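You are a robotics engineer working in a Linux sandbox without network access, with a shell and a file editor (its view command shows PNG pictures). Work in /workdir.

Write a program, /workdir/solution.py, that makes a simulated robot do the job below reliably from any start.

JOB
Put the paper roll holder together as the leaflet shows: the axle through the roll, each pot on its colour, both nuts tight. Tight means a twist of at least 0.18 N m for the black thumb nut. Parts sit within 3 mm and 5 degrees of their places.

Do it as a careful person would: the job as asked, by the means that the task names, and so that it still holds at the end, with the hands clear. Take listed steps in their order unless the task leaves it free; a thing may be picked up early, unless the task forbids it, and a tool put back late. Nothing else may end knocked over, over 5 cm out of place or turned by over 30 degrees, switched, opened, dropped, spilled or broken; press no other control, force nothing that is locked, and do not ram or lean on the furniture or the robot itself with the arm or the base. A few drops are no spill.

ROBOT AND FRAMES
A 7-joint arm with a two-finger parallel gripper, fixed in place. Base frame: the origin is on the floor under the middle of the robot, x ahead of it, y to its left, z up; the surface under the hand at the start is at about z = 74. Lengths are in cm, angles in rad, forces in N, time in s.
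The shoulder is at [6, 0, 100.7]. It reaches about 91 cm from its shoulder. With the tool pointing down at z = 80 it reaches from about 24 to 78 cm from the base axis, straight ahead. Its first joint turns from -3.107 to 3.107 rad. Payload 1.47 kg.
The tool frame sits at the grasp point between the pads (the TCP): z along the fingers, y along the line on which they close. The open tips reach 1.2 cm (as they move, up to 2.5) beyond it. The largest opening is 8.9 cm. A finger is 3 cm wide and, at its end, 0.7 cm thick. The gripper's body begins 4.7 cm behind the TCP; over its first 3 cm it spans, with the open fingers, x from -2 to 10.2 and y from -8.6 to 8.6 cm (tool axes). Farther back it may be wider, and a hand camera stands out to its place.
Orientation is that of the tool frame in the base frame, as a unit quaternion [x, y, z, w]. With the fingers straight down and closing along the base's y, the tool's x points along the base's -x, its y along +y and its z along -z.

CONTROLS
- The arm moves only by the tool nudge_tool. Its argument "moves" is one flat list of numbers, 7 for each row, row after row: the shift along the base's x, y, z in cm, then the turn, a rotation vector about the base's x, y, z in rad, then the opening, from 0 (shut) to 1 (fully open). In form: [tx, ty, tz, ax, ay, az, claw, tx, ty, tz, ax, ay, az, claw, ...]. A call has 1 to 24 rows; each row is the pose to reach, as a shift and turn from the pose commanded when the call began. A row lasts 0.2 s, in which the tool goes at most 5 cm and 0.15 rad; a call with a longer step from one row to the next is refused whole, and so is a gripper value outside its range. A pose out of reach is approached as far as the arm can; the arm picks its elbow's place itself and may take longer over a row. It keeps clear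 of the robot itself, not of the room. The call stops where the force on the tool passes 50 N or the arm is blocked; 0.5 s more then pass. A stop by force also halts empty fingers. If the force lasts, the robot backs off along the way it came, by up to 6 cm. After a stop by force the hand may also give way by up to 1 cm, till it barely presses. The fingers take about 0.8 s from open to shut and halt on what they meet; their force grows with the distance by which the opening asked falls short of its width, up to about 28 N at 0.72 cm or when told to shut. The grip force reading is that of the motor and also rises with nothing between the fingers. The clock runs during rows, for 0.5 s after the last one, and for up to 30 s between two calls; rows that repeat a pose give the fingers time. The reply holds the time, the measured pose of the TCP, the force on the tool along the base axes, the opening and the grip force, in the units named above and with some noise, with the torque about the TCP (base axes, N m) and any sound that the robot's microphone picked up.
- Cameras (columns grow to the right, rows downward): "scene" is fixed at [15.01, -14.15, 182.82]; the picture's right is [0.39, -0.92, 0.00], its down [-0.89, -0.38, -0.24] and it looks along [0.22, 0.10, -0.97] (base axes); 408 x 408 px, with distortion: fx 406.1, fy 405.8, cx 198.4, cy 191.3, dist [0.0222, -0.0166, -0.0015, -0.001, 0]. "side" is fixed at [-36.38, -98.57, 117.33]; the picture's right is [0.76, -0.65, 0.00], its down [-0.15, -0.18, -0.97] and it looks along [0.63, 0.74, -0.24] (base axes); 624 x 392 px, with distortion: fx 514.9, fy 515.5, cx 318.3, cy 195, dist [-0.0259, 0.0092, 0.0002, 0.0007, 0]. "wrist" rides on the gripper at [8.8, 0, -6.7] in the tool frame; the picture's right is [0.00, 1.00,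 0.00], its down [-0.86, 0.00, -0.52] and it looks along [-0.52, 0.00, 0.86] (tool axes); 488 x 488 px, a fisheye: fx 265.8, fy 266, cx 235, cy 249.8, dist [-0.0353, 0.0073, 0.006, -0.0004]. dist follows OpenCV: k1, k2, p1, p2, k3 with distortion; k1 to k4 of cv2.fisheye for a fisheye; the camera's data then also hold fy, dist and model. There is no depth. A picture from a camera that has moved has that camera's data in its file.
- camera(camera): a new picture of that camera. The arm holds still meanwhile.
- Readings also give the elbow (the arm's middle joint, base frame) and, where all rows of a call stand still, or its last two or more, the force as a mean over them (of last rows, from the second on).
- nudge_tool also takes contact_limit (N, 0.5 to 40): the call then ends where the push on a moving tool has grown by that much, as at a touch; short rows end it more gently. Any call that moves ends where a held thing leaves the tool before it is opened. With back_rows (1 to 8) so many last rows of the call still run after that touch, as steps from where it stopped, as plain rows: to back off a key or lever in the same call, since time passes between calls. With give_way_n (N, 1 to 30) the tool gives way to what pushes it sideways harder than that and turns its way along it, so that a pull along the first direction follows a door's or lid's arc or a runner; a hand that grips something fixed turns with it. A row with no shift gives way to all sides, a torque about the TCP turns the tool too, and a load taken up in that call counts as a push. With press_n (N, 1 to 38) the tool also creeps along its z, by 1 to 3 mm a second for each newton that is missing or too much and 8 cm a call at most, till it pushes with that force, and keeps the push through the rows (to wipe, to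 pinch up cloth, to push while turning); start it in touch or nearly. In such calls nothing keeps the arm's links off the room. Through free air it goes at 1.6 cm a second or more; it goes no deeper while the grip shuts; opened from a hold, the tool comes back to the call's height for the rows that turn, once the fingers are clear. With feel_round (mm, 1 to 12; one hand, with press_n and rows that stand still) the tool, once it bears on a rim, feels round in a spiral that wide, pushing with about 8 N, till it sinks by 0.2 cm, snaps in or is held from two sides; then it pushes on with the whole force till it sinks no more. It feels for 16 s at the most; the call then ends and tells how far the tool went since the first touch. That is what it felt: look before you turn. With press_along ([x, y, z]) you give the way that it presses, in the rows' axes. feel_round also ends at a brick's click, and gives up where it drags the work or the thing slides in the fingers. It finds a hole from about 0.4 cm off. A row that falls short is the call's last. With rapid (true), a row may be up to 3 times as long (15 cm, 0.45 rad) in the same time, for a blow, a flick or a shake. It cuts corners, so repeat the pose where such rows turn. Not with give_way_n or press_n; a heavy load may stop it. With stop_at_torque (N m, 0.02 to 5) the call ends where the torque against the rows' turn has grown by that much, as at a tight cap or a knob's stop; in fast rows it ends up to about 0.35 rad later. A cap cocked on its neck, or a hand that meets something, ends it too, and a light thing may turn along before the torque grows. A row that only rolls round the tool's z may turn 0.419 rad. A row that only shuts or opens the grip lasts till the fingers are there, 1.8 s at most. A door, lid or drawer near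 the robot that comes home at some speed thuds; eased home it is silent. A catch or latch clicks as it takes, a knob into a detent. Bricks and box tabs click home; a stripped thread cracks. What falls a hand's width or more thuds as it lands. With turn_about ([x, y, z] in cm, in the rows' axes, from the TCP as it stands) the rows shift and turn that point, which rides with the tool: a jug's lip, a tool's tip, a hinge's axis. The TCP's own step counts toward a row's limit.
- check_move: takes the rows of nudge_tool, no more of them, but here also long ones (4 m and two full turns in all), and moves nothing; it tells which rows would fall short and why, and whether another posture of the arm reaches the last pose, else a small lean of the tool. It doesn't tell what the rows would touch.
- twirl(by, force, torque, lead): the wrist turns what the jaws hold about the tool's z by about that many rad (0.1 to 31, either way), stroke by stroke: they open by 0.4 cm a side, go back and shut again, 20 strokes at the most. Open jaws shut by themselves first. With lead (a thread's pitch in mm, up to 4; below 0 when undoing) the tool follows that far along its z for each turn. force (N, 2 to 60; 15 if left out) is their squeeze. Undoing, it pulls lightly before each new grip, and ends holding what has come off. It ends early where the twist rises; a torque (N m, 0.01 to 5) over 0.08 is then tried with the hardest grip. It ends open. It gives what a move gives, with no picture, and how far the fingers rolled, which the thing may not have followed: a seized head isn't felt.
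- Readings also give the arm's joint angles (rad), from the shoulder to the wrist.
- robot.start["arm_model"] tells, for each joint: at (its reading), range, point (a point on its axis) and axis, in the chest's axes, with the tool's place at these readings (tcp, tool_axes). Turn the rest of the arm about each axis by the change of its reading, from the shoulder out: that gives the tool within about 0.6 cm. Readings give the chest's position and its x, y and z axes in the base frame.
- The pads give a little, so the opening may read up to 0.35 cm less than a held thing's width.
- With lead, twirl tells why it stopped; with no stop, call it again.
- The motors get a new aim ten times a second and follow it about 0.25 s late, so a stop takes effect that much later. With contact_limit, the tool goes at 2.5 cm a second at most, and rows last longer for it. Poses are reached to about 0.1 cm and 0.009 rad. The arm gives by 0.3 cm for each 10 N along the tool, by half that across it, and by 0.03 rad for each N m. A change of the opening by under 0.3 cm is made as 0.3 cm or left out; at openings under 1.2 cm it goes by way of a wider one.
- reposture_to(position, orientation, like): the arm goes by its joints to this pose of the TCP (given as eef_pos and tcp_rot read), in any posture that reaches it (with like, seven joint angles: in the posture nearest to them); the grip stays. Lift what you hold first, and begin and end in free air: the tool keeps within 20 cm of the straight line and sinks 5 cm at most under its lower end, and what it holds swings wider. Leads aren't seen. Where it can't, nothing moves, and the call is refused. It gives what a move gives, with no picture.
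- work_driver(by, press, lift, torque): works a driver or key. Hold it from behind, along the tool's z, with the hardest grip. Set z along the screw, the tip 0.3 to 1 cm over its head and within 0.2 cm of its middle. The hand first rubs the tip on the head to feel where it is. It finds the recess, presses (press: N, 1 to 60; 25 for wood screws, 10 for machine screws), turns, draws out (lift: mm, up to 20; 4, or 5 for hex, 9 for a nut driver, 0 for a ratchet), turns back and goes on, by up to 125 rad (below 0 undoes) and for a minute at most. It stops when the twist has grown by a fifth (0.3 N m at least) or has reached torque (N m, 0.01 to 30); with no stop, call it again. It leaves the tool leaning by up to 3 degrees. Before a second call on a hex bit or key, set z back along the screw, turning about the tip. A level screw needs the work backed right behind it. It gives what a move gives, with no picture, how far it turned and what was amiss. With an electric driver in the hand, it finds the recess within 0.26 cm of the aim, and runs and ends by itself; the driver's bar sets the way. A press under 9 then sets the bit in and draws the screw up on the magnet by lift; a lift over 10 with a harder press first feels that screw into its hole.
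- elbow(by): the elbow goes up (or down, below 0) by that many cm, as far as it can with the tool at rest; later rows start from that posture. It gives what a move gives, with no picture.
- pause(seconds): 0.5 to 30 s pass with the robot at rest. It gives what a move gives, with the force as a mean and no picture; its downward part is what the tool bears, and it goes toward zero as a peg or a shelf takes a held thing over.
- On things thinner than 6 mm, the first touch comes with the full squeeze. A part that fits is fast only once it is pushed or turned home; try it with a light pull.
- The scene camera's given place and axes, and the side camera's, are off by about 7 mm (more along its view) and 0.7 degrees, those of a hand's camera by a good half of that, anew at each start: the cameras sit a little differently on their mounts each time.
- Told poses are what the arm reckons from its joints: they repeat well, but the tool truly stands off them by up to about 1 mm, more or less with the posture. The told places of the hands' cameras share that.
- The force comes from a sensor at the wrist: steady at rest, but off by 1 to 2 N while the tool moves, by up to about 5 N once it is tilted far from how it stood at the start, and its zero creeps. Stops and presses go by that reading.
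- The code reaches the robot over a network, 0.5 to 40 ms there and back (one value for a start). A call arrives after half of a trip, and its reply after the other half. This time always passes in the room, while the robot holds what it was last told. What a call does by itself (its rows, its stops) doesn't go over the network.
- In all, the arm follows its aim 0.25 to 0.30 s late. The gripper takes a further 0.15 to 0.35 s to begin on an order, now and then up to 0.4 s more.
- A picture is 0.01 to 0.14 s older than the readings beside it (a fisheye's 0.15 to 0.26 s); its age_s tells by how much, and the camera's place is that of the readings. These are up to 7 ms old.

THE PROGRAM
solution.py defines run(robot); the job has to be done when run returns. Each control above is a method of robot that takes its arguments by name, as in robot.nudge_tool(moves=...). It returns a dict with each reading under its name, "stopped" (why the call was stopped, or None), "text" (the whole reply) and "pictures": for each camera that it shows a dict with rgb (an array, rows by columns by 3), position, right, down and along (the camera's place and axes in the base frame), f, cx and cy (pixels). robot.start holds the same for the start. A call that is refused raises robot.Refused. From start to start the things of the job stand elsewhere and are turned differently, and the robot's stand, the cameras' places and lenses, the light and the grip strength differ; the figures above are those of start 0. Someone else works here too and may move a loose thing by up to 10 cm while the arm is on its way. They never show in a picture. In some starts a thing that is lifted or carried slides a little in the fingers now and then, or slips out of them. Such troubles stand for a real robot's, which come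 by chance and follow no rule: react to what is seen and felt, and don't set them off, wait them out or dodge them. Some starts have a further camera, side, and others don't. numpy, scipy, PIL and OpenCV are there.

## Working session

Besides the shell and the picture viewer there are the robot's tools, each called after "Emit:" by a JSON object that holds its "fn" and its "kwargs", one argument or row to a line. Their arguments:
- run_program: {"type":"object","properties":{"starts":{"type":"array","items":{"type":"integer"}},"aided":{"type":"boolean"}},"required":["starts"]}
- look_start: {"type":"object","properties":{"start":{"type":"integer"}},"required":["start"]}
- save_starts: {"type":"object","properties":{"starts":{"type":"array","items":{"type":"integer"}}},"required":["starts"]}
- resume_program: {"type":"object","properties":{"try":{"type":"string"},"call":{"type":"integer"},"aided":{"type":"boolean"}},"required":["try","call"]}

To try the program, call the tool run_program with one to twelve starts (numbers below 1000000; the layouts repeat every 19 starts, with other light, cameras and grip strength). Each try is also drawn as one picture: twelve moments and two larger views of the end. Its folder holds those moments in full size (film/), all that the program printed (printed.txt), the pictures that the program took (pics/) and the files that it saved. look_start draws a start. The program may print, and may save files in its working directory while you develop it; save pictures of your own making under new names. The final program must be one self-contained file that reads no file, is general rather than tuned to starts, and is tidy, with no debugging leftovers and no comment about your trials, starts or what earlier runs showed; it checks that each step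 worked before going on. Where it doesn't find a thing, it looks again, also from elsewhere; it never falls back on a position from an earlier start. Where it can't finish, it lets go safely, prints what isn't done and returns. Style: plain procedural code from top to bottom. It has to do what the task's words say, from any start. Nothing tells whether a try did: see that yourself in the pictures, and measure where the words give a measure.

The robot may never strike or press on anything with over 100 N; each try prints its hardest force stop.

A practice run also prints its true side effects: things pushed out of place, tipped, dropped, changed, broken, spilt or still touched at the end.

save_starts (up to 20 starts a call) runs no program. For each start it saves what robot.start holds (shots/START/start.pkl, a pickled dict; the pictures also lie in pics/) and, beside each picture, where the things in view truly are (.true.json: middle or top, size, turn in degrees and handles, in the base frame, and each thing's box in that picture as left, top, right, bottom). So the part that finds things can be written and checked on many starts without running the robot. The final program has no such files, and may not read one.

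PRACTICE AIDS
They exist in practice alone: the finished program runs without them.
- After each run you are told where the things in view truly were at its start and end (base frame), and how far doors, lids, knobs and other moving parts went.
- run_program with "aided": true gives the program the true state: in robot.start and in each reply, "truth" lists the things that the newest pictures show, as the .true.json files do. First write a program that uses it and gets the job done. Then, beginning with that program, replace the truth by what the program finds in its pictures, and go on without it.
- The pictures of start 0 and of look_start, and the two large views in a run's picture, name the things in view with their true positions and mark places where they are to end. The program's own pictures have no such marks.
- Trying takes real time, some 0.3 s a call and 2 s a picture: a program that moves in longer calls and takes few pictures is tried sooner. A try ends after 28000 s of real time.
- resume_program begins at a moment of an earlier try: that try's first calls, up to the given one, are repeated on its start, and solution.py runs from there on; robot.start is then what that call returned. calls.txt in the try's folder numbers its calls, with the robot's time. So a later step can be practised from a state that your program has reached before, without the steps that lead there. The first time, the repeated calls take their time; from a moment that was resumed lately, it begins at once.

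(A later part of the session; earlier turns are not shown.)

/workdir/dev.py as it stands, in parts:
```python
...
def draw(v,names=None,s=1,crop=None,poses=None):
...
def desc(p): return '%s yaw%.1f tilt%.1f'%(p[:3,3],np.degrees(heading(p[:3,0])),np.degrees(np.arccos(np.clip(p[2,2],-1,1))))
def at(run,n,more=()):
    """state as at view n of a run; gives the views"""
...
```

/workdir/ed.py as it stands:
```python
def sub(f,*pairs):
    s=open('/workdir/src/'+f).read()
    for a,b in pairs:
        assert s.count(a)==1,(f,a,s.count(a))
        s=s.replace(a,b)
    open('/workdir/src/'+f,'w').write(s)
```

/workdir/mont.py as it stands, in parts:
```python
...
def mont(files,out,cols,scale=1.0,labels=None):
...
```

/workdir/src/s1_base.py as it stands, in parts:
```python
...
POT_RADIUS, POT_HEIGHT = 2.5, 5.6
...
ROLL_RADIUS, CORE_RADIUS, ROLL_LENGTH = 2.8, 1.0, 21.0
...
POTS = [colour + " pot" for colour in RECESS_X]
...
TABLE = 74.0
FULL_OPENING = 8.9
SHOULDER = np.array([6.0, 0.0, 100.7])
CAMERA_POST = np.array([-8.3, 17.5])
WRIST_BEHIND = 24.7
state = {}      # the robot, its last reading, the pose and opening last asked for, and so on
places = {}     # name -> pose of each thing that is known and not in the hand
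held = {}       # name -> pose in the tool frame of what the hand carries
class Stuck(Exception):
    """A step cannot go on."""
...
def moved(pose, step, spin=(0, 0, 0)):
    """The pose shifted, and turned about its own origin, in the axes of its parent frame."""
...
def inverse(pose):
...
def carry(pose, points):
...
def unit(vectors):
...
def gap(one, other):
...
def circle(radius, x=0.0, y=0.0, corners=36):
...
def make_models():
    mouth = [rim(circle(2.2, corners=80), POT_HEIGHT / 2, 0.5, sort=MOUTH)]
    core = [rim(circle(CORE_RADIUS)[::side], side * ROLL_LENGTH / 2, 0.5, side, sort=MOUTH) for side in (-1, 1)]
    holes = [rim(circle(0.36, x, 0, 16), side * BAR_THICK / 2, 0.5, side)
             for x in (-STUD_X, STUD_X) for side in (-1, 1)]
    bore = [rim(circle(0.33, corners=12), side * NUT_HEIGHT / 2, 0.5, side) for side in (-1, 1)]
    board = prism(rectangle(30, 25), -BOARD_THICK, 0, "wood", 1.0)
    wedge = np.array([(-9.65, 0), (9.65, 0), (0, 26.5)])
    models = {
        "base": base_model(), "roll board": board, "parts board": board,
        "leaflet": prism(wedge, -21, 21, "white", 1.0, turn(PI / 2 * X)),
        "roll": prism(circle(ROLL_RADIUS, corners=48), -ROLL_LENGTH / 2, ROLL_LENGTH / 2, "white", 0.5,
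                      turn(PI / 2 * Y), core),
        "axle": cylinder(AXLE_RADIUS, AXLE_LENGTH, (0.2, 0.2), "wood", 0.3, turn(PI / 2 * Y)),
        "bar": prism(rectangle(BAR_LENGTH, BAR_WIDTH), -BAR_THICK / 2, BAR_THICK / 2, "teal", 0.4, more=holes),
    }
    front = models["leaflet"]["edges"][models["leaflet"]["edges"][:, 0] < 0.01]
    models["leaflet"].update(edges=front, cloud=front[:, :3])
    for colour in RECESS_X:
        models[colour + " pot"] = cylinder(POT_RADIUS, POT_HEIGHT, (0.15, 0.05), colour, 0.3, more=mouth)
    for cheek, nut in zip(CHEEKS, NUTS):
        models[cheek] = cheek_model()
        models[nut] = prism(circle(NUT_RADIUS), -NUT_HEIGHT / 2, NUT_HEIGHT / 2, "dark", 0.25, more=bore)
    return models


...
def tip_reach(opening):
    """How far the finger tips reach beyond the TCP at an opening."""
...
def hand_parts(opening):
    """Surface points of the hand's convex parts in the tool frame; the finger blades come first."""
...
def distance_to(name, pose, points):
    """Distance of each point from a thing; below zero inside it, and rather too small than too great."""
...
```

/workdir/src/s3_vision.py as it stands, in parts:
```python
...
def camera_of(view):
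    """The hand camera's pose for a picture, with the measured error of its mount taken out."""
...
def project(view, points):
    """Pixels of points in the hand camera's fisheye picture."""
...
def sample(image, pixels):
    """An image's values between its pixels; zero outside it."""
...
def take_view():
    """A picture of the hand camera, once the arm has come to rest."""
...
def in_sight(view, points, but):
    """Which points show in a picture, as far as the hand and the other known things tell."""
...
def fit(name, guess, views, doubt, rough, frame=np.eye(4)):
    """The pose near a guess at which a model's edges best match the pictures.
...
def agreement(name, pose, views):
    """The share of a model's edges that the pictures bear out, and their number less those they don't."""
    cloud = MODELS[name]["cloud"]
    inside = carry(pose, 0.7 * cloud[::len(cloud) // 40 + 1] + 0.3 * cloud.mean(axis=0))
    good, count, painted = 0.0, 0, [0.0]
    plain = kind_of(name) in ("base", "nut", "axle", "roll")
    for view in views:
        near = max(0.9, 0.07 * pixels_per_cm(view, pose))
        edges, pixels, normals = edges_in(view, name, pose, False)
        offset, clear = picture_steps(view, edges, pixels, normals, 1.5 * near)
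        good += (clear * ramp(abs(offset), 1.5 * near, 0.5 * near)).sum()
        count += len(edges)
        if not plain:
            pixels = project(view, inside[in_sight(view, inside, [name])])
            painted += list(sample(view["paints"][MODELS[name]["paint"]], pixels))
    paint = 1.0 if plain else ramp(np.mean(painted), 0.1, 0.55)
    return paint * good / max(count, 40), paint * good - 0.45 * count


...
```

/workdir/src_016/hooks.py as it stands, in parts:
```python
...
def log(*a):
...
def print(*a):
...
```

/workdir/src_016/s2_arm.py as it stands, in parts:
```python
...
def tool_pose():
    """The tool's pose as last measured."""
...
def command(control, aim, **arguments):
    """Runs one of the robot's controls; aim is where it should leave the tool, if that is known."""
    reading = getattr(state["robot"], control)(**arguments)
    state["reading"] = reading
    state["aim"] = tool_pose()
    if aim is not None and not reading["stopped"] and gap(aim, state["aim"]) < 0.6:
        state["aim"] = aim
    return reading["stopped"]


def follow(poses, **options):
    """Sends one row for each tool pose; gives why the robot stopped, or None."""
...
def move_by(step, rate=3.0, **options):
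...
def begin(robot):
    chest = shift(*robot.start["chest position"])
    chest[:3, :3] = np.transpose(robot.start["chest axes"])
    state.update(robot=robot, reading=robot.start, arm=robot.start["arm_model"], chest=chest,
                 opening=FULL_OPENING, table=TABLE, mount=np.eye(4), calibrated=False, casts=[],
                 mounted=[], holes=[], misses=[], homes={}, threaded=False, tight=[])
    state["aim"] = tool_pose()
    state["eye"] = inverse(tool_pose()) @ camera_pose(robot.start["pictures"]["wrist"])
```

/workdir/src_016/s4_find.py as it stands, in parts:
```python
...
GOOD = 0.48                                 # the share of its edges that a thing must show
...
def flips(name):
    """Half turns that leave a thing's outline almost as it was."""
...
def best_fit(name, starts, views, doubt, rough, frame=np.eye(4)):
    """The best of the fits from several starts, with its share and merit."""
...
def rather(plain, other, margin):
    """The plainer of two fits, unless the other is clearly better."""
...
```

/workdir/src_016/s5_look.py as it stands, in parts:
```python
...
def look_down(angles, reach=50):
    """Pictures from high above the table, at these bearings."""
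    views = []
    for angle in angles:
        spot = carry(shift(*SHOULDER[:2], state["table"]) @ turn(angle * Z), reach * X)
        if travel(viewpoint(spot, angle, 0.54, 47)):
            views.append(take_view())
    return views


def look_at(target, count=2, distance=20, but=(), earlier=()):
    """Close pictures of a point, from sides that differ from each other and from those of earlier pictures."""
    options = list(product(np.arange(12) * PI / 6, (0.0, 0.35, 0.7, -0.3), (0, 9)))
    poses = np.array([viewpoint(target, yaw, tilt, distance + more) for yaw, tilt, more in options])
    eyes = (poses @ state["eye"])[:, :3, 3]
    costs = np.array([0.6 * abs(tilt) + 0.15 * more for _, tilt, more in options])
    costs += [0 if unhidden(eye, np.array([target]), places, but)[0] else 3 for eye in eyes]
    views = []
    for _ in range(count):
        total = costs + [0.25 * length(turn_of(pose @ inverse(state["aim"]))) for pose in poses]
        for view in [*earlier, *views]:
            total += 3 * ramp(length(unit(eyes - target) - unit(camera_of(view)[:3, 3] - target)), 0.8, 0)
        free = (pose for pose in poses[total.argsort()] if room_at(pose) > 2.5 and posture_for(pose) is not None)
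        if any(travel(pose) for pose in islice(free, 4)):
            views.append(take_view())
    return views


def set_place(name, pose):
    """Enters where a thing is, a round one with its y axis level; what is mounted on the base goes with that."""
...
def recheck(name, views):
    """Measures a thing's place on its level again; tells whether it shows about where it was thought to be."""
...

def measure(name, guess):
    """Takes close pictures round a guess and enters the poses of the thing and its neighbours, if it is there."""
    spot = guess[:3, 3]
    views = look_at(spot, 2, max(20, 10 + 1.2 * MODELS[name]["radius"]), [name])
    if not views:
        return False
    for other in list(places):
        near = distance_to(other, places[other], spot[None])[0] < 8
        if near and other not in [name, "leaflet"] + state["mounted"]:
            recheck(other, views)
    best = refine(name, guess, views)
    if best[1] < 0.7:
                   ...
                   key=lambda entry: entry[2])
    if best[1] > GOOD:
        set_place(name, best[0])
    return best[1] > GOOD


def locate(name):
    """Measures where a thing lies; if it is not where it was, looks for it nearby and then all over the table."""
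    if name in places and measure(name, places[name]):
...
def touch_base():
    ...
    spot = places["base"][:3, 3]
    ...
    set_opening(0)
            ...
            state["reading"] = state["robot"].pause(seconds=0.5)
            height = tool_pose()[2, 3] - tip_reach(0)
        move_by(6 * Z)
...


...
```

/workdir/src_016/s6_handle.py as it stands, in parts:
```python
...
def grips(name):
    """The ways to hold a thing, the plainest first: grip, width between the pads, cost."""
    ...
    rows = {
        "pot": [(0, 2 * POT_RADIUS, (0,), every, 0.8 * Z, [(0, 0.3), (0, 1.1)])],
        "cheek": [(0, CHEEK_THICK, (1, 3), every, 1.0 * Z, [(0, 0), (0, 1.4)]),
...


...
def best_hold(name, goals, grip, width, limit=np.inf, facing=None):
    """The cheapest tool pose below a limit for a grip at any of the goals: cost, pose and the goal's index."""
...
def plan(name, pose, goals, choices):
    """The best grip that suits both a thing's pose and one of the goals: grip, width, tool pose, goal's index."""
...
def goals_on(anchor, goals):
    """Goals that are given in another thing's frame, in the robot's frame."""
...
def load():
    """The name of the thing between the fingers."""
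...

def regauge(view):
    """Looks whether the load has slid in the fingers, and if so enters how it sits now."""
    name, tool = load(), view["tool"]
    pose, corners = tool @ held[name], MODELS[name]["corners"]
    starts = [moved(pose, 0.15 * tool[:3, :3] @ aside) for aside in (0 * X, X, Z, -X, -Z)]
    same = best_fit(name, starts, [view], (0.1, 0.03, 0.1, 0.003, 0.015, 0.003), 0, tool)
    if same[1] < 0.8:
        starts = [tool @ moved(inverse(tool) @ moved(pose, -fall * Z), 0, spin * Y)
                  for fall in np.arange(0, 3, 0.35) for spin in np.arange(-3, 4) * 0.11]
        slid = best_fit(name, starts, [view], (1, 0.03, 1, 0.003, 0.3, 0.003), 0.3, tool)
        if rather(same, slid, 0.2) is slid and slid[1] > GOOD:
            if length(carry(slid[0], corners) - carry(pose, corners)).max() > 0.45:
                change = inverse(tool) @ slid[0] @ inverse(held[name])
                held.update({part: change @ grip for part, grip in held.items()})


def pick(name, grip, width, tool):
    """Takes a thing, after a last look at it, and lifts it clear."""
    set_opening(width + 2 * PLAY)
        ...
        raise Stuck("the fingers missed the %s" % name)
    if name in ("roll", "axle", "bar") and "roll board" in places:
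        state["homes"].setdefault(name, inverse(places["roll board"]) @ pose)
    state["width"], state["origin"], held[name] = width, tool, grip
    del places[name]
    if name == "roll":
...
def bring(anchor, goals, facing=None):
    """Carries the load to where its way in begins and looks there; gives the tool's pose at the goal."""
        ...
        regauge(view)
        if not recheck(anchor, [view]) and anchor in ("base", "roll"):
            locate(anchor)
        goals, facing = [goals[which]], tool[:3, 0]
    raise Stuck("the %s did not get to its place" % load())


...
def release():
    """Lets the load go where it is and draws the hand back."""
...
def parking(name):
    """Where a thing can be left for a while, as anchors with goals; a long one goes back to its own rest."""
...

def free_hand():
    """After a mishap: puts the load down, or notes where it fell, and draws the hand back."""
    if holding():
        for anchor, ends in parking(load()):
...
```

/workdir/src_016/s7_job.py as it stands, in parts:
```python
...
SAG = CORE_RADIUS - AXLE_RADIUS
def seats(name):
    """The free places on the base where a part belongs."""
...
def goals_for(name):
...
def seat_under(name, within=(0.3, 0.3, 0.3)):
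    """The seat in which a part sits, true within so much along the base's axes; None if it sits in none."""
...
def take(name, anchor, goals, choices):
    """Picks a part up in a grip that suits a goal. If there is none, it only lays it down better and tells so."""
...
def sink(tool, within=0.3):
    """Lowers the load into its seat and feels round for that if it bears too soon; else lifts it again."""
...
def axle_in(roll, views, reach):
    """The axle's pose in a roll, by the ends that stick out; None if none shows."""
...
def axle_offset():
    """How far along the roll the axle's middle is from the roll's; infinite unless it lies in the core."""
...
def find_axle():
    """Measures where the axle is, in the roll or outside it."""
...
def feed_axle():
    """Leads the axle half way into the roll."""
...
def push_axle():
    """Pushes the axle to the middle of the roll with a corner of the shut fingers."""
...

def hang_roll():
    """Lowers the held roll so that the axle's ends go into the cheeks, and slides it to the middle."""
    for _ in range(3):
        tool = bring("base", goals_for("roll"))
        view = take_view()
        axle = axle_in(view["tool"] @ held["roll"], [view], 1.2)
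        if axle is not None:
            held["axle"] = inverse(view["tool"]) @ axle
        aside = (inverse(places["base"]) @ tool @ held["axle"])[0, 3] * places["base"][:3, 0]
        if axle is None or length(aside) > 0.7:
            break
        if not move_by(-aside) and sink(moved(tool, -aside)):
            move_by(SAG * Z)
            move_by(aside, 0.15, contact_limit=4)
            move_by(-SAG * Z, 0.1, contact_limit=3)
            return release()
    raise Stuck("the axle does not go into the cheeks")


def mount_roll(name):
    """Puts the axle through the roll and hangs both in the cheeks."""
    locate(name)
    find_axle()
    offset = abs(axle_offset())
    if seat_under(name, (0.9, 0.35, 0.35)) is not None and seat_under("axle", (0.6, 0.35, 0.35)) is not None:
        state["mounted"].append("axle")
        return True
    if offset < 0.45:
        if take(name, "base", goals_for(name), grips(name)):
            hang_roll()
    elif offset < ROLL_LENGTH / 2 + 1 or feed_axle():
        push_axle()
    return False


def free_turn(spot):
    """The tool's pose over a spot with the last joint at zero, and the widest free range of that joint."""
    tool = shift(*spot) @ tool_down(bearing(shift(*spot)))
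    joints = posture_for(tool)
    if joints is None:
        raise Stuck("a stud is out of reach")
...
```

```bash
cd /workdir; python3 - <<'E'
from ed import sub
sub('s1_base.py',("(0.15, 0.05), colour","(0.2, 0.03), colour"))
sub('s5_look.py',
('''def look_at(target, count=2, distance=20, but=(), earlier=()):
    """Close pictures of a point, from sides that differ from each other and from those of earlier pictures."""''',
'''def look_at(target, count=2, distance=20, but=(), side=0 * Z):
    """Close pictures of a point from different sides, or from as near as can be to a given side."""'''),
('''    views = []
    for _ in range(count):
        total''','''    costs -= 6 * unit(eyes - target) @ side
    views = []
    for _ in range(count):
        total'''),
("for view in [*earlier, *views]:","for view in views:"),
('''def measure(name, guess):''','''def depth_of_mouth(name, pose, views):
    """How much a lying pot's upper end looks like a mouth, which darkens towards the eye; a bottom does the opposite."""
    disc = np.c_[np.vstack([circle(radius, corners=16) for radius in (0.6, 1.2, 1.8)]), np.full(48, POT_HEIGHT / 2)]
    total = 0.0
    for view in views:
        sight = unit(carry(inverse(pose), camera_of(view)[:3, 3]) - POT_HEIGHT / 2 * Z)
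        seen = disc[in_sight(view, carry(pose, disc), [name])]
        if sight[2] > 0.25 and len(seen) > 20:
            light = sample(view["image"], project(view, carry(pose, seen))).max(axis=1)
            total -= sight[2] * np.polyfit(seen[:, :2] @ unit(sight[:2]), np.log(light), 1)[0]
    return total


def right_way_round(name, pose, views):
    """The pose of a lying pot, after a look at each of its ends."""
    for side in (-1, 1):
        views = views + look_at(carry(pose, side * POT_HEIGHT / 2 * Z), 1, 18, [name], side * pose[:3, 2])
    pose = max(pose, pose @ flips(name)[0], key=lambda way: depth_of_mouth(name, way, views))
    return fit(name, pose, views, (0.1, 0.1, 0.05, 0.01, 0.01, 0.03), 0)


def measure(name, guess):'''),
('''    if best[1] > GOOD:
        set_place(name, best[0])
    return best[1] > GOOD
''','''    if best[1] > GOOD:
        lying = name in POTS and abs(best[0][2, 2]) < 0.6
        set_place(name, right_way_round(name, best[0], views) if lying else best[0])
        if name in ("roll", "axle", "bar") and "roll board" in places:
            state["homes"].setdefault(name, inverse(places["roll board"]) @ best[0])
    return best[1] > GOOD
'''),
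("height = tool_pose()[2, 3] - tip_reach(0)","height = tool_pose()[2, 3] - tip_reach(0) + TIP_GIVE"),
)
sub('s1_base.py',("FULL_OPENING = 8.9\n","FULL_OPENING = 8.9\nTIP_GIVE = 0.07\n"))
s=open('src/s6_handle.py').read()
a=s.index('def regauge'); b=s.index('def pick')
s=s[:a]+'''def regauge(view):
    """Measures how the load sits in the fingers; it may have slid in them."""
    name, tool = load(), view["tool"]
    pose = tool @ state["grip"]
    starts = [moved(pose, 0.15 * tool[:3, :3] @ aside) for aside in (0 * X, X, Y, Z, -X, -Y, -Z)]
    same = best_fit(name, starts, [view], (0.15, 0.15, 0.15, 0.003, 0.015, 0.003), 0, tool)
    grip = inverse(tool) @ same[0] if same[1] > 0.7 else state["grip"]
    if same[1] < 0.8:
        starts = [tool @ moved(inverse(tool) @ moved(pose, -fall * Z), 0, spin * Y)
                  for fall in np.arange(0, 3, 0.35) for spin in np.arange(-3, 4) * 0.11]
        slid = best_fit(name, starts, [view], (1, 0.1, 1, 0.003, 0.3, 0.003), 0.3, tool)
        pads = carry(tool, hand_parts(round(state["width"], 1))[0])
        if rather(same, slid, 0.2) is slid and slid[1] > GOOD and distance_to(name, slid[0], pads).min() < 0.25:
            grip = state["grip"] = inverse(tool) @ slid[0]
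    held.update({part: grip @ inverse(held[name]) @ held[part] for part in held})


'''+s[b:]
open('src/s6_handle.py','w').write(s)
sub('s6_handle.py',
('''    if name in ("roll", "axle", "bar") and "roll board" in places:
        state["homes"].setdefault(name, inverse(places["roll board"]) @ pose)
    state["width"], state["origin"], held[name] = width, tool, grip
''','''    state.update(grip=grip, width=width, origin=tool)
    held[name] = grip
'''),
('''        if not recheck(anchor, [view]) and anchor in ("base", "roll"):
            locate(anchor)
''','''        if not recheck(anchor, [view]) and anchor in ("base", "roll"):
            if "roll" in held:
                break
            locate(anchor)
'''))
s=open('src/s7_job.py').read()
a=s.index('def hang_roll'); b=s.index('def free_turn')
s=s[:a]+'''def hang_roll():
    """Lowers the held roll so that the axle's ends go into the cheeks, and slides it to the middle."""
    for _ in range(3):
        tool = bring("base", goals_for("roll"))
        view = take_view()
        axle = axle_in(view["tool"] @ held["roll"], [view], 1.2)
        if axle is not None:
            held["axle"] = inverse(view["tool"]) @ axle
        offset = (inverse(places["base"]) @ tool @ held["axle"])[0, 3]
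        if abs(offset) > 0.75:
            break
        aside = np.clip(offset, -0.5, 0.5) * places["base"][:3, 0]
        if not move_by(-aside) and sink(moved(tool, -aside)):
            move_by(SAG * Z)
            move_by(aside, 0.15, contact_limit=4)
            move_by(-SAG * Z, 0.1, contact_limit=3)
            state["hangs"] += 1
            return release()
    raise Stuck("the axle does not go into the cheeks")


def mount_roll(name):
    """Puts the axle through the roll and hangs both in the cheeks, the roll in the middle."""
    locate(name)
    if seat_under(name, (1.2, 0.35, 0.35)) is None:
        find_axle()
    else:
        set_place("axle", places["base"] @ seats("axle")[0])
        if abs(axle_offset()) < 0.1 + 0.15 * state["hangs"]:
            state["mounted"].append("axle")
            return True
    offset = abs(axle_offset())
    if offset < 0.55 or seat_under("axle") is not None:
        if take(name, "base", goals_for(name), grips(name)):
            hang_roll()
    elif offset < ROLL_LENGTH / 2 + 1 or feed_axle():
        push_axle()
    return False


'''+s[b:]
open('src/s7_job.py','w').write(s)
sub('s7_job.py',('''            free_hand()
            queue.append''','''            free_hand()
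            locate("base")
            queue.append'''))
sub('s2_arm.py',("threaded=False,","threaded=False, hangs=0,"))
E
ls runs/016_start50/*.pkl | grep state; cat > t20.py <<'E'
from dev import *
d=pickle.load(open(sys.argv[1],'rb')); places.update(d['places']); state.update(d['state']); 
state['reading']={'opening':6.0}
n=sys.argv[2]; print(desc(places[n]))
G=goals_on('base',goals_for(n))
print('take alone',sum(best_hold(n,[(places[n],5*Z)],g,w)[1] is not None for g,w,c in grips(n)),len(grips(n)))
for anchor,ends in parking(n):
    print(anchor,ends[0][0][:3,3],len(ends))
    for _ in range(16):
        t0=time.time(); way=plan(n,places[n],goals_on(anchor,ends),grips(n))
        if way is None: print(' none'); break
        p=places[anchor]@ends[way[3]][0]; print(' ',desc(p),plan(n,p,G,grips(n)) is not None,'%.1f'%(time.time()-t0)); del ends[way[3]]
E
OMP_NUM_THREADS=1 python3 t20.py runs/016_start50/state0119.pkl 'yellow pot'
```

```text
runs/016_start50/state0048.pkl
runs/016_start50/state0110.pkl
runs/016_start50/state0119.pkl
runs/016_start50/state0155.pkl
runs/016_start50/state0163.pkl
runs/016_start50/state0195.pkl
runs/016_start50/state0202.pkl
runs/016_start50/state0233.pkl
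runs/016_start50/state0240.pkl
runs/016_start50/state0246.pkl
[34.61 57.63 77.96] yaw-82.3 tilt180.0
take alone 0 48
base [ 4.   -3.    2.85] 36
 none
base [ 0.   -3.    2.85] 36
 none
```

```bash
cd /workdir; python3 - <<'E'
from ed import sub
sub('s6_handle.py',('''        "pot": [(0, 2 * POT_RADIUS, (0,), every, 0.8 * Z, [(0, 0.3), (0, 1.1)])],''','''        "pot": [(0, 2 * POT_RADIUS, (0,), every, 0.8 * Z, [(0, 0.3), (0, 1.1)]),
                (0.6, 2 * POT_RADIUS, (0,), every[9:], -1.0 * Z, [(0, 0.8), (0, 1.6)])],'''))
E
OMP_NUM_THREADS=1 python3 t20.py runs/016_start50/state0119.pkl 'yellow pot'; grep -v '^   \. ' runs/016_start40/log.txt | awk '/STEP second cheek/{f=1} f' | grep -v 'recheck base True' | cut -c1-150 | head -60;  grep -B12 -A3 'did not get' runs/016_start46/log.txt | cut -c1-200 | head -20
```

```text
[34.61 57.63 77.96] yaw-82.3 tilt180.0
take alone 15 78
base [ 4.   -3.    2.85] 36
  [32.15 44.86 78.82] yaw-45.9 tilt89.9 True 0.9
  [32.15 44.86 78.82] yaw134.1 tilt89.9 True 0.9
  [32.15 44.86 78.82] yaw164.1 tilt89.9 True 0.9
  [32.15 44.86 78.82] yaw-15.9 tilt89.9 True 0.9
  [32.15 44.86 78.82] yaw-165.9 tilt89.9 True 0.7
  [32.15 44.86 78.82] yaw14.1 tilt89.9 True 0.7
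  [32.15 44.86 78.82] yaw104.1 tilt89.9 True 0.6
  [32.15 44.86 78.82] yaw-75.9 tilt89.9 True 0.6
  [32.15 44.86 78.82] yaw-135.9 tilt90.0 True 0.6
  [32.15 44.86 78.82] yaw44.1 tilt90.0 True 0.6
  [32.15 44.86 78.82] yaw74.1 tilt89.9 True 0.7
  [32.15 44.86 78.82] yaw-105.9 tilt89.9 True 0.6
  [32.15 44.86 78.82] yaw74.1 tilt90.1 True 0.8
  [32.15 44.86 78.82] yaw-105.9 tilt90.1 True 0.8
  [32.15 44.86 78.82] yaw44.1 tilt90.0 True 0.8
  [32.15 44.86 78.82] yaw-135.9 tilt90.0 True 0.8
base [ 0.   -3.    2.85] 36
  [29.37 47.73 78.82] yaw164.1 tilt89.9 True 1.0
  [29.37 47.73 78.82] yaw-15.9 tilt89.9 True 1.0
  [29.37 47.73 78.82] yaw-45.9 tilt89.9 True 0.9
  [29.37 47.73 78.82] yaw134.1 tilt89.9 True 0.9
  [29.37 47.73 78.82] yaw-165.9 tilt89.9 True 0.6
  [29.37 47.73 78.82] yaw14.1 tilt89.9 True 0.6
  [29.37 47.73 78.82] yaw104.1 tilt89.9 True 0.6
  [29.37 47.73 78.82] yaw-75.9 tilt89.9 True 0.6
  [29.37 47.73 78.82] yaw-135.9 tilt90.0 True 0.6
  [29.37 47.73 78.82] yaw44.1 tilt90.0 True 0.6
  [29.37 47.73 78.82] yaw74.1 tilt89.9 True 0.7
  [29.37 47.73 78.82] yaw-105.9 tilt89.9 True 0.7
  [29.37 47.73 78.82] yaw74.1 tilt90.1 True 0.8
  [29.37 47.73 78.82] yaw-105.9 tilt90.1 True 0.8
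  [29.37 47.73 78.82] yaw44.1 tilt90.0 True 0.8
  [29.37 47.73 78.82] yaw-135.9 tilt90.0 True 0.8
[204 t373 c160] ==== STEP second cheek
[211 t384 c169] measure second cheek True 0.77 [47.55 22.54 78.85] yaw-45.9 tilt0.0 ERR[ 0.15  0.04 -0.05] y-46.0 t0
[211 t384 c169] pick second cheek 1.6 [-0. -0.  1.] [47.55 22.54 79.85] hd44 lean0
[223 t405 c169]  regauge second cheek [-0. -0.  1.] ERR[ 0.1   0.03 -0.07] y-46.0 t0
[229 t411 c170]   slid? 0.30 0.53
[229 t411 c170]  regauge second cheek [ 0.51 -0.    2.39] ERR[-0.36  0.35 -1.45] y53.0 t0
[234 t415 c172]   slid? 0.48 0.47
[234 t415 c172]  regauge second cheek [ 0.51 -0.    2.39] ERR[-0.42  0.37 -1.46] y53.0 t1
[235 t418 c172] brought second cheek [25.67 35.43 81.44] hd144 lean0
[237 t422 c172] lower short 0.03
[237 t422 c172] sink True
[237 t422 c172] release
[239 t425 c172] ==== STEP second cheek
[247 t436 c179] measure second cheek True 0.80 [24.73 36.14 79.7 ] yaw54.4 tilt15.7 ERR[0.03 0.24 0.  ] y54.0 t17
[247 t436 c179] pick second cheek 1.6 [-0. -0.  1.] [24.51 36.29 80.66] hd144 lean16
[260 t459 c181]   slid? 0.39 0.43
[260 t459 c181]  regauge second cheek [-0. -0.  1.] ERR[-0.    0.05 -0.02] y54.0 t17
[264 t463 c182]   slid? 0.29 0.47
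[264 t463 c182]  regauge second cheek [-0. -0.  1.] ERR[ 0.03  0.05 -0.06] y54.0 t1
[265 t466 c182] brought second cheek [25.25 35.76 80.05] hd143 lean0
[267 t469 c182] lower short 1.34
[268 t473 c182] sink True
[268 t473 c182] release
[270 t476 c182] ==== STEP second cheek
[278 t486 c197] measure second cheek True 0.69 [25.16 35.8  79.34] yaw53.7 tilt0.0 ERR[0.06 0.2  0.24] y53.0 t0
[278 t486 c197] pick second cheek 1.6 [-0. -0.  1.] [25.16 35.8  80.34] hd144 lean0
[291 t518 c198]   slid? 0.43 0.48
[291 t518 c198]  regauge second cheek [-0. -0.  1.] ERR[-0.05  0.12  0.14] y54.0 t0
[294 t521 c200]   slid? 0.41 0.52
[294 t521 c200]  regauge second cheek [-0. -0.  1.] ERR[-0.07  0.06  0.22] y54.0 t0
[295 t523 c200] brought second cheek [25.22 35.74 80.04] hd143 lean0
[297 t526 c200] lower short 1.56
[298 t531 c200] sink True
[298 t531 c200] release
[300 t534 c200] ==== STEP second cheek
[308 t544 c202] measure second cheek True 0.83 [25.16 35.75 79.13] yaw53.1 tilt0.0 ERR[0.06 0.15 0.03] y53.0 t0
[308 t544 c202] DONE second cheek
[308 t544 c202] ==== STEP first cheek
[316 t558 c209] measure first cheek True 0.75 [55.39 30.3  78.86] yaw-46.0 tilt0.0 ERR[ 0.09  0.1  -0.04] y-46.0 t0
[316 t558 c209] pick first cheek 1.6 [-0. -0.  1.] [55.39 30.3  79.86] hd44 lean0
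[328 t579 c210]  regauge first cheek [-0. -0.  1.] ERR[ 0.13  0.1  -0.05] y-46.0 t0
[333 t586 c210]  regauge first cheek [-0. -0.  1.] ERR[ 0.09 -0.05 -0.06] y-126.0 t0
[334 t588 c210] brought first cheek [39.38 54.99 80.11] hd-37 lean0
[336 t591 c210] lower short 1.17
[337 t600 c210] sink True
[337 t600 c210] release
[339 t603 c210] ==== STEP first cheek
[347 t613 c226] measure first cheek True 0.69 [39.41 54.75 79.34] yaw53.4 tilt180.0 ERR[0.01 0.15 0.24] y-127.0 t0
[347 t613 c226] rearrange first cheek
[347 t613 c228] pick first cheek 1.6 [-0.71 -0.    0.69] [40.21 54.16 79.33] hd-37 lean45
[361 t649 c230]   slid? 0.30 0.91
[361 t649 c230]  regauge first cheek [-0.4  -0.    2.05] ERR[-0.7   0.54 -0.94] y-127.0 t0
[367 t656 c230]  regauge first cheek [-0.4  -0.    2.05] ERR[ 0.46 -0.34 -1.11] y-136.0 t71
[368 t658 c230] brought first cheek [63.07 18.09 80.62] hd-46 lean26
[370 t661 c230] lower short 0.10
[370 t661 c230] release
[372 t664 c230] ==== STEP first cheek
[379 t672 c238] measure first cheek True 0.77 [63.07 17.92 78.55] yaw-135.3 tilt90.0 ERR[ 0.07  0.12 -0.05] y-135.0 t90
[379 t672 c238] pick first cheek 1.6 [ 0.5  -0.    0.87] [62.36 18.63 78.55] hd-45 lean60
[392 t695 c239]   slid? 0.72 0.72
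[160 t260 c134]  recheck base False [49.29 13.02 76.24] yaw-96.4 tilt0.1 ERR[-0.11  0.02  0.14] y-96.0 t0
   . 161 nudge_tool  t261 [58.02 22.54 84.87] F[ 0.2 -0.1 -0.6] M[ 0.01  0.02 -0.03] w5.00 j-0.27 
   . 162 reposture_to  t262 [56.85 17.3  98.31] F[ 0.2 -0.2 -0.6] M[ 0.02  0.01 -0.02] w5.00 j-0.20 
   . 164 view v034
   . 165 reposture_to  t266 [43.93 17.65 98.75] F[0.6 0.7 0.2] M[-0.08  0.06 -0.01] w3.56 j-1.88 the held thing left the tool; the commanded pose is now the measured one
[165 t266 c134]  travel failed [41.73 17.43 98.31] hd150 lean0
   . 166 reposture_to  t268 [47.18 11.26 98.59] F[0.4 0.2 0. ] M[-0.03  0.02 -0.02] w0.00 j-0.12 
   . 167 reposture_to  t271 [49.22  4.25 98.33] F[0.3 0.  0.1] M[-0.01  0.02 -0.02] w0.00 j1.66 
   . 169 view v035
[169 t272 c135] measure base True 0.95 [49.28 13.01 76.25] yaw-96.4 tilt0.1 ERR[-0.12  0.01  0.15] y-96.0 t0
   . 170 reposture_to  t276 [58.04 22.58 86.83] F[0.5 0.2 0.2] M[-0.03  0.03 -0.02] w0.00 j-0.26 
   . 171 nudge_tool  t277 [58.07 22.63 82.7 ] F[0.3 0.1 0.4] M[-0.01  0.   -0.01] w0.00 j-0.25 
[171 t277 c135] PRINT Setback: the red pot did not get to its place
[171 t277 c135] free_hand
   . 172 nudge_tool  t278 [58.05 22.63 82.62] F[ 0.3  0.  -0.1] M[ 0.    0.02 -0.02] w6.00 j-0.25 
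   . 173 nudge_tool  t280 [57.99 22.64 88.61] F[ 0.1 -0.1 -0.3] M[ 0.01 -0.01 -0.03] w6.00 j-0.26 
```

```bash
cd /workdir; grep -E '^   \. (229|274|278|343|347|361|264) view' runs/016_start40/log.txt | tr '\n' ' '; cat > t13.py <<'E'
from dev import *
import re
L=open('runs/016_start40/log.txt').read(); num={int(a):int(b) for a,b in re.findall(r'\. (\d+) view v(\d+)',L)}; ks=sorted(num)
ims=[]
for c in (229,264,361):
    v=at('016_start40',num[c]); ims.append(draw(v,[load()],s=2,crop=400)); print(agreement(load(),v['tool']@held[load()],[v]))
ims.append(cv2.cvtColor((cv2.resize(v['paints']['teal'],(400,400))*255).astype(np.uint8),cv2.COLOR_GRAY2BGR))
for c,n in ((278,'second cheek'),(347,'first cheek')):
    V=at('016_start40',num[c],[num[c]-1]); p=places[n]; print(desc(p))
    for v in V: ims.append(draw(v,[n],s=3,crop=400))
mont(ims,'v/a.png',4)
E
OMP_NUM_THREADS=1 python3 t13.py
```

```text
   . 229 view v044    . 264 view v050    . 274 view v051    . 278 view v052    . 343 view v063    . 347 view v064    . 361 view v066 (np.float64(0.10122570706309619), np.float64(-13.500971717476153))
(np.float64(0.1704524236142307), np.float64(-10.731903055430772))
(np.float64(0.27979835094274225), np.float64(1.291934037709689))
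[25.11 35.62 79.07] yaw53.4 tilt0.7
[39.42 54.5  79.07] yaw-126.7 tilt2.1
```

View /workdir/v/a.png

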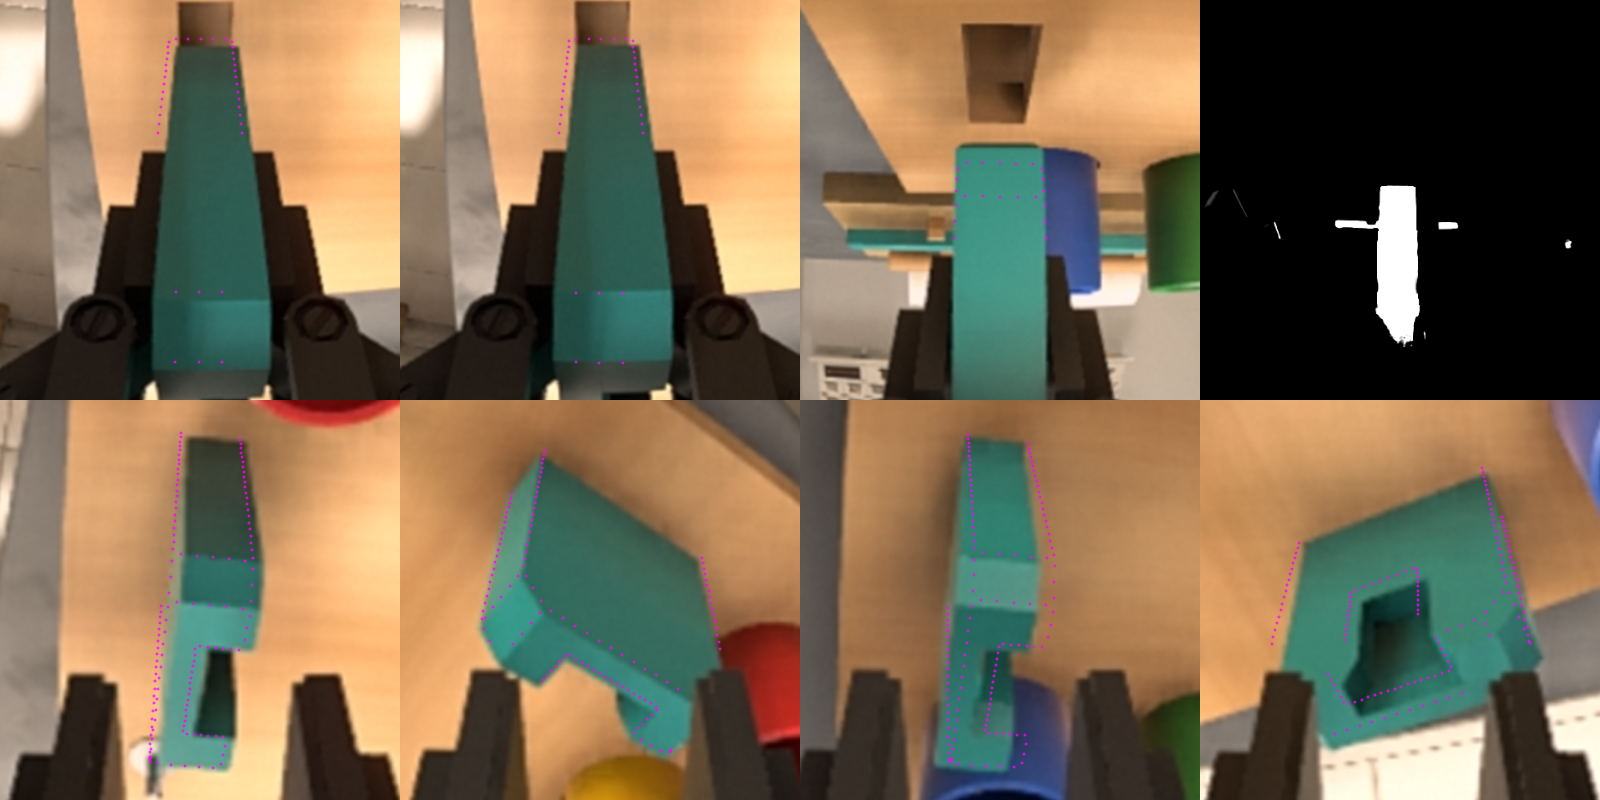

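```bash
cd /workdir; cat t11.py; python3 - <<'E'
from ed import sub
sub('s5_look.py',('''    if best[1] > GOOD:
        lying''','''    seated = [places["base"] @ seat for seat in seats(name) if gap(places["base"] @ seat, guess) < 0.5]
    best = rather(polish_in_seat, best, 0.08)
    if best[1] > GOOD:
        lying'''.replace('polish_in_seat','best_fit(name, seated, views, (0.1, 0.1, 0.03, 0.003, 0.003, 0.01), 0)')))
sub('s7_job.py',('''    }[kind]
    twins''','''    }.get(kind, [])
    twins'''))
sub('s2_arm.py',('''        state["aim"] = aim
    return reading["stopped"]''','''        state["aim"] = aim
    if held and "left the tool" in (reading["stopped"] or ""):
        state["reading"] = state["robot"].pause(seconds=1.0)
        raise Stuck("the %s slipped out of the fingers" % next(iter(held)))
    return reading["stopped"]'''))
E
```

```text
# replays measures and regauges of logged runs
from t4 import *
import re
def tpos(v,n,p):
    t=near_truth(v['truth'] or [],n,p); return np.array(t['centre']) if t else np.full(3,np.nan)
what=sys.argv[1]; kinds=sys.argv[2].split(',')
for run in sys.argv[3:]:
    last=[]; cnt={}
    for l in open(f'runs/{run}/log.txt'):
        m=re.match(r'   \. \d+ view v(\d+)',l)
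        if m: last.append(int(m.group(1))); continue
        m=re.search(r'\] measure (.*?) (True|False) (\S+) \[(.*?)\]',l)
        if m and 'm' in what and kind_of(m.group(1)) in kinds:
            n=m.group(1); cnt[n]=cnt.get(n,0)+1
            if cnt[n]>6: continue
            V=at(run,last[-1],last[-2:-1]); g=places.get(n,shift(*map(float,m.group(4).split()))); t0=time.time()
            for o in list(places):
                if o not in [n,'leaflet']+state['mounted'] and distance_to(o,places[o],g[None,:3,3])[0]<8: recheck(o,V)
            r=refine(n,g,V)
            print(run,last[-1],'%-12s'%n,'was',m.group(3),np.array(list(map(float,m.group(4).split())))-tpos(V[1],n,g),'now %.2f'%r[1],*((r[0][:3,3]-tpos(V[1],n,r[0]),'tilt%.0f'%np.degrees(np.arccos(r[0][2,2].clip(-1,1)))) if r[0] is not None else ()),'%.1fs'%(time.time()-t0),flush=True)
        m=re.search(r'\]  regauge (.*?) \[',l)
        if m and 'r' in what and kind_of(m.group(1)) in kinds:
            n=m.group(1); cnt['r'+n]=cnt.get('r'+n,0)+1
            if cnt['r'+n]>6: continue
            v=at(run,last[-1]); before=held[n].copy(); R=[]; import dev; o=dev.best_fit; dev.best_fit=lambda *a:(R.append(o(*a)),R[-1])[1]; regauge(v); dev.best_fit=o; same,slid=(R+[None])[:2]; e=lambda p:(p[:3,3]-tpos(v,n,p))@v['tool'][:3,:3]
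            print(run,last[-1],'held %-12s'%n,e(v['tool']@before),'same %.2f'%same[1],e(same[0]),*(('slid %.2f'%slid[1],e(slid[0])) if slid else ()),'CHANGED' if abs(held[n]-before).max()>1e-6 else '',flush=True)
```

```bash
cd /workdir; python3 - <<'E'
s=open('t11.py').read()
a=s.index("            for o in list(places):"); b=s.index("            print(run,last[-1],'%-12s'%n,'was'")
s=s[:a]+'''            import dev; dev.look_at=lambda t,c,*a:V if c>1 else []; R=[]; o=dev.rather; dev.rather=lambda *a:(R.append(o(*a)),R[-1])[1]; ok=measure(n,g); dev.rather=o; r=(places[n] if ok else None,R[-1][1])
'''+s[b:]
s=s.replace("v=at(run,last[-1]); before=held[n].copy();","v=at(run,last[-1]); state['grip']=held[n].copy(); before=held[n].copy();").replace("'CHANGED' if abs(held[n]-before).max()>1e-6","'SLID' if abs(state['grip']-before).max()>1e-6")
open('t11.py','w').write(s)
E
OMP_NUM_THREADS=1 python3 t11.py m cheek 016_start{40,38,47} > o1.txt & OMP_NUM_THREADS=1 python3 t11.py r cheek,axle 016_start{40,38,47,46} > o2.txt; wait; cut -c10- o1.txt; cut -c10- o2.txt | awk '/slid/'
```

```text
40 41 second cheek was 0.77 [ 0.15  0.04 -0.05] now 0.76 [ 0.14  0.02 -0.05] tilt0 10.5s
40 47 second cheek was 0.80 [0.03 0.24 0.  ] now 0.80 [0.03 0.24 0.  ] tilt16 10.9s
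40 52 second cheek was 0.69 [0.06 0.2  0.24] now 0.77 [ 0.08  0.18 -0.08] tilt0 20.2s
40 57 second cheek was 0.83 [0.06 0.15 0.03] now 0.79 [ 0.06  0.19 -0.07] tilt0 2.2s
40 59 first cheek  was 0.75 [ 0.09  0.1  -0.04] now 0.78 [ 0.09  0.1  -0.04] tilt0 8.2s
40 64 first cheek  was 0.69 [0.01 0.15 0.24] now 0.71 [0.04 0.14 0.  ] tilt0 16.2s
40 69 first cheek  was 0.77 [ 0.07  0.12 -0.05] now 0.78 [ 0.07  0.14 -0.04] tilt90 7.9s
40 74 first cheek  was 0.70 [0.03 0.14 0.24] now 0.78 [0.04 0.13 0.01] tilt0 1.6s
40 79 first cheek  was 0.81 [ 0.05  0.04 -0.05] now 0.81 [ 0.06  0.04 -0.05] tilt90 1.4s
40 84 first cheek  was 0.67 [-0.04  0.14  0.24] now 0.76 [ 0.    0.14 -0.  ] tilt0 8.0s
38 64 second cheek was 0.79 [-0.03 -0.09 -0.14] now 0.79 [-0.03 -0.09 -0.14] tilt0 7.9s
38 69 second cheek was 0.77 [ 0.02 -0.2   0.12] now 0.81 [ 0.02 -0.19  0.12] tilt0 1.4s
38 71 first cheek  was 0.75 [-0.11 -0.11 -0.16] now 0.74 [-0.12 -0.12 -0.16] tilt0 7.8s
38 77 first cheek  was 0.88 [-0.09 -0.15 -0.06] now 0.86 [-0.09 -0.15 -0.13] tilt0 1.4s
47 67 first cheek  was 0.80 [-0.09  0.07 -0.1 ] now 0.80 [-0.09  0.07 -0.1 ] tilt0 8.1s
47 72 first cheek  was 0.92 [-0.04  0.03 -0.03] now 0.89 [-0.04  0.02 -0.08] tilt0 1.5s
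47 74 second cheek was 0.80 [-0.07  0.04 -0.11] now 0.80 [-0.07  0.04 -0.11] tilt0 1.4s
47 81 second cheek was 0.92 [-0.07 -0.01 -0.02] now 0.90 [-0.07 -0.02 -0.08] tilt0 1.6s
40 45 held second cheek [0.54 0.04 1.46] same 0.53 [0.52 0.25 1.53] slid 0.49 [0.16 0.15 1.59] 
40 66 held first cheek  [-0.26 -0.01 -0.07] same 0.47 [ 0.03 -0.02  0.01] slid 0.91 [ 0.05 -0.02  1.29] SLID
40 71 held first cheek  [-0.09 -0.06 -0.12] same 0.72 [ 0.04 -0.06 -0.02] slid 0.72 [ 0.23 -0.07 -0.34] 
40 72 held first cheek  [-0.09 -0.06 -0.06] same 0.68 [-0.09 -0.06 -0.03] slid 0.84 [ 0.14 -0.06 -0.16] 
38 67 held second cheek [-0.47  0.04  0.98] same 0.75 [-0.41  0.04  0.73] slid 0.85 [-0.07  0.06  0.69] 
38 74 held first cheek  [-0.7   0.09  1.3 ] same 0.51 [-0.69  0.17  1.27] slid 0.87 [0.02 0.08 0.1 ] SLID
38 85 held axle         [0.22 0.05 2.07] same 0.76 [0.36 0.07 1.98] slid 0.99 [0.32 0.17 0.37] SLID
38 86 held axle         [0.13 0.04 2.09] same 0.71 [0.21 0.08 1.87] slid 0.98 [0.44 0.18 0.46] SLID
38 87 held axle         [0.18 0.05 2.11] same 0.71 [0.37 0.09 2.07] slid 0.98 [0.42 0.19 0.45] SLID
38 88 held axle         [0.12 0.09 2.07] same 0.68 [0.23 0.1  1.83] slid 0.97 [0.39 0.2  0.42] SLID
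46 65 held first cheek  [-0.08  0.    0.09] same 0.77 [-0.13  0.03  0.12] slid 0.88 [0.14 0.03 0.11] 
46 66 held first cheek  [ 0.   -0.05  0.04] same 0.72 [-0.23 -0.05 -0.01] slid 0.78 [-0.13 -0.05 -0.07] 
```

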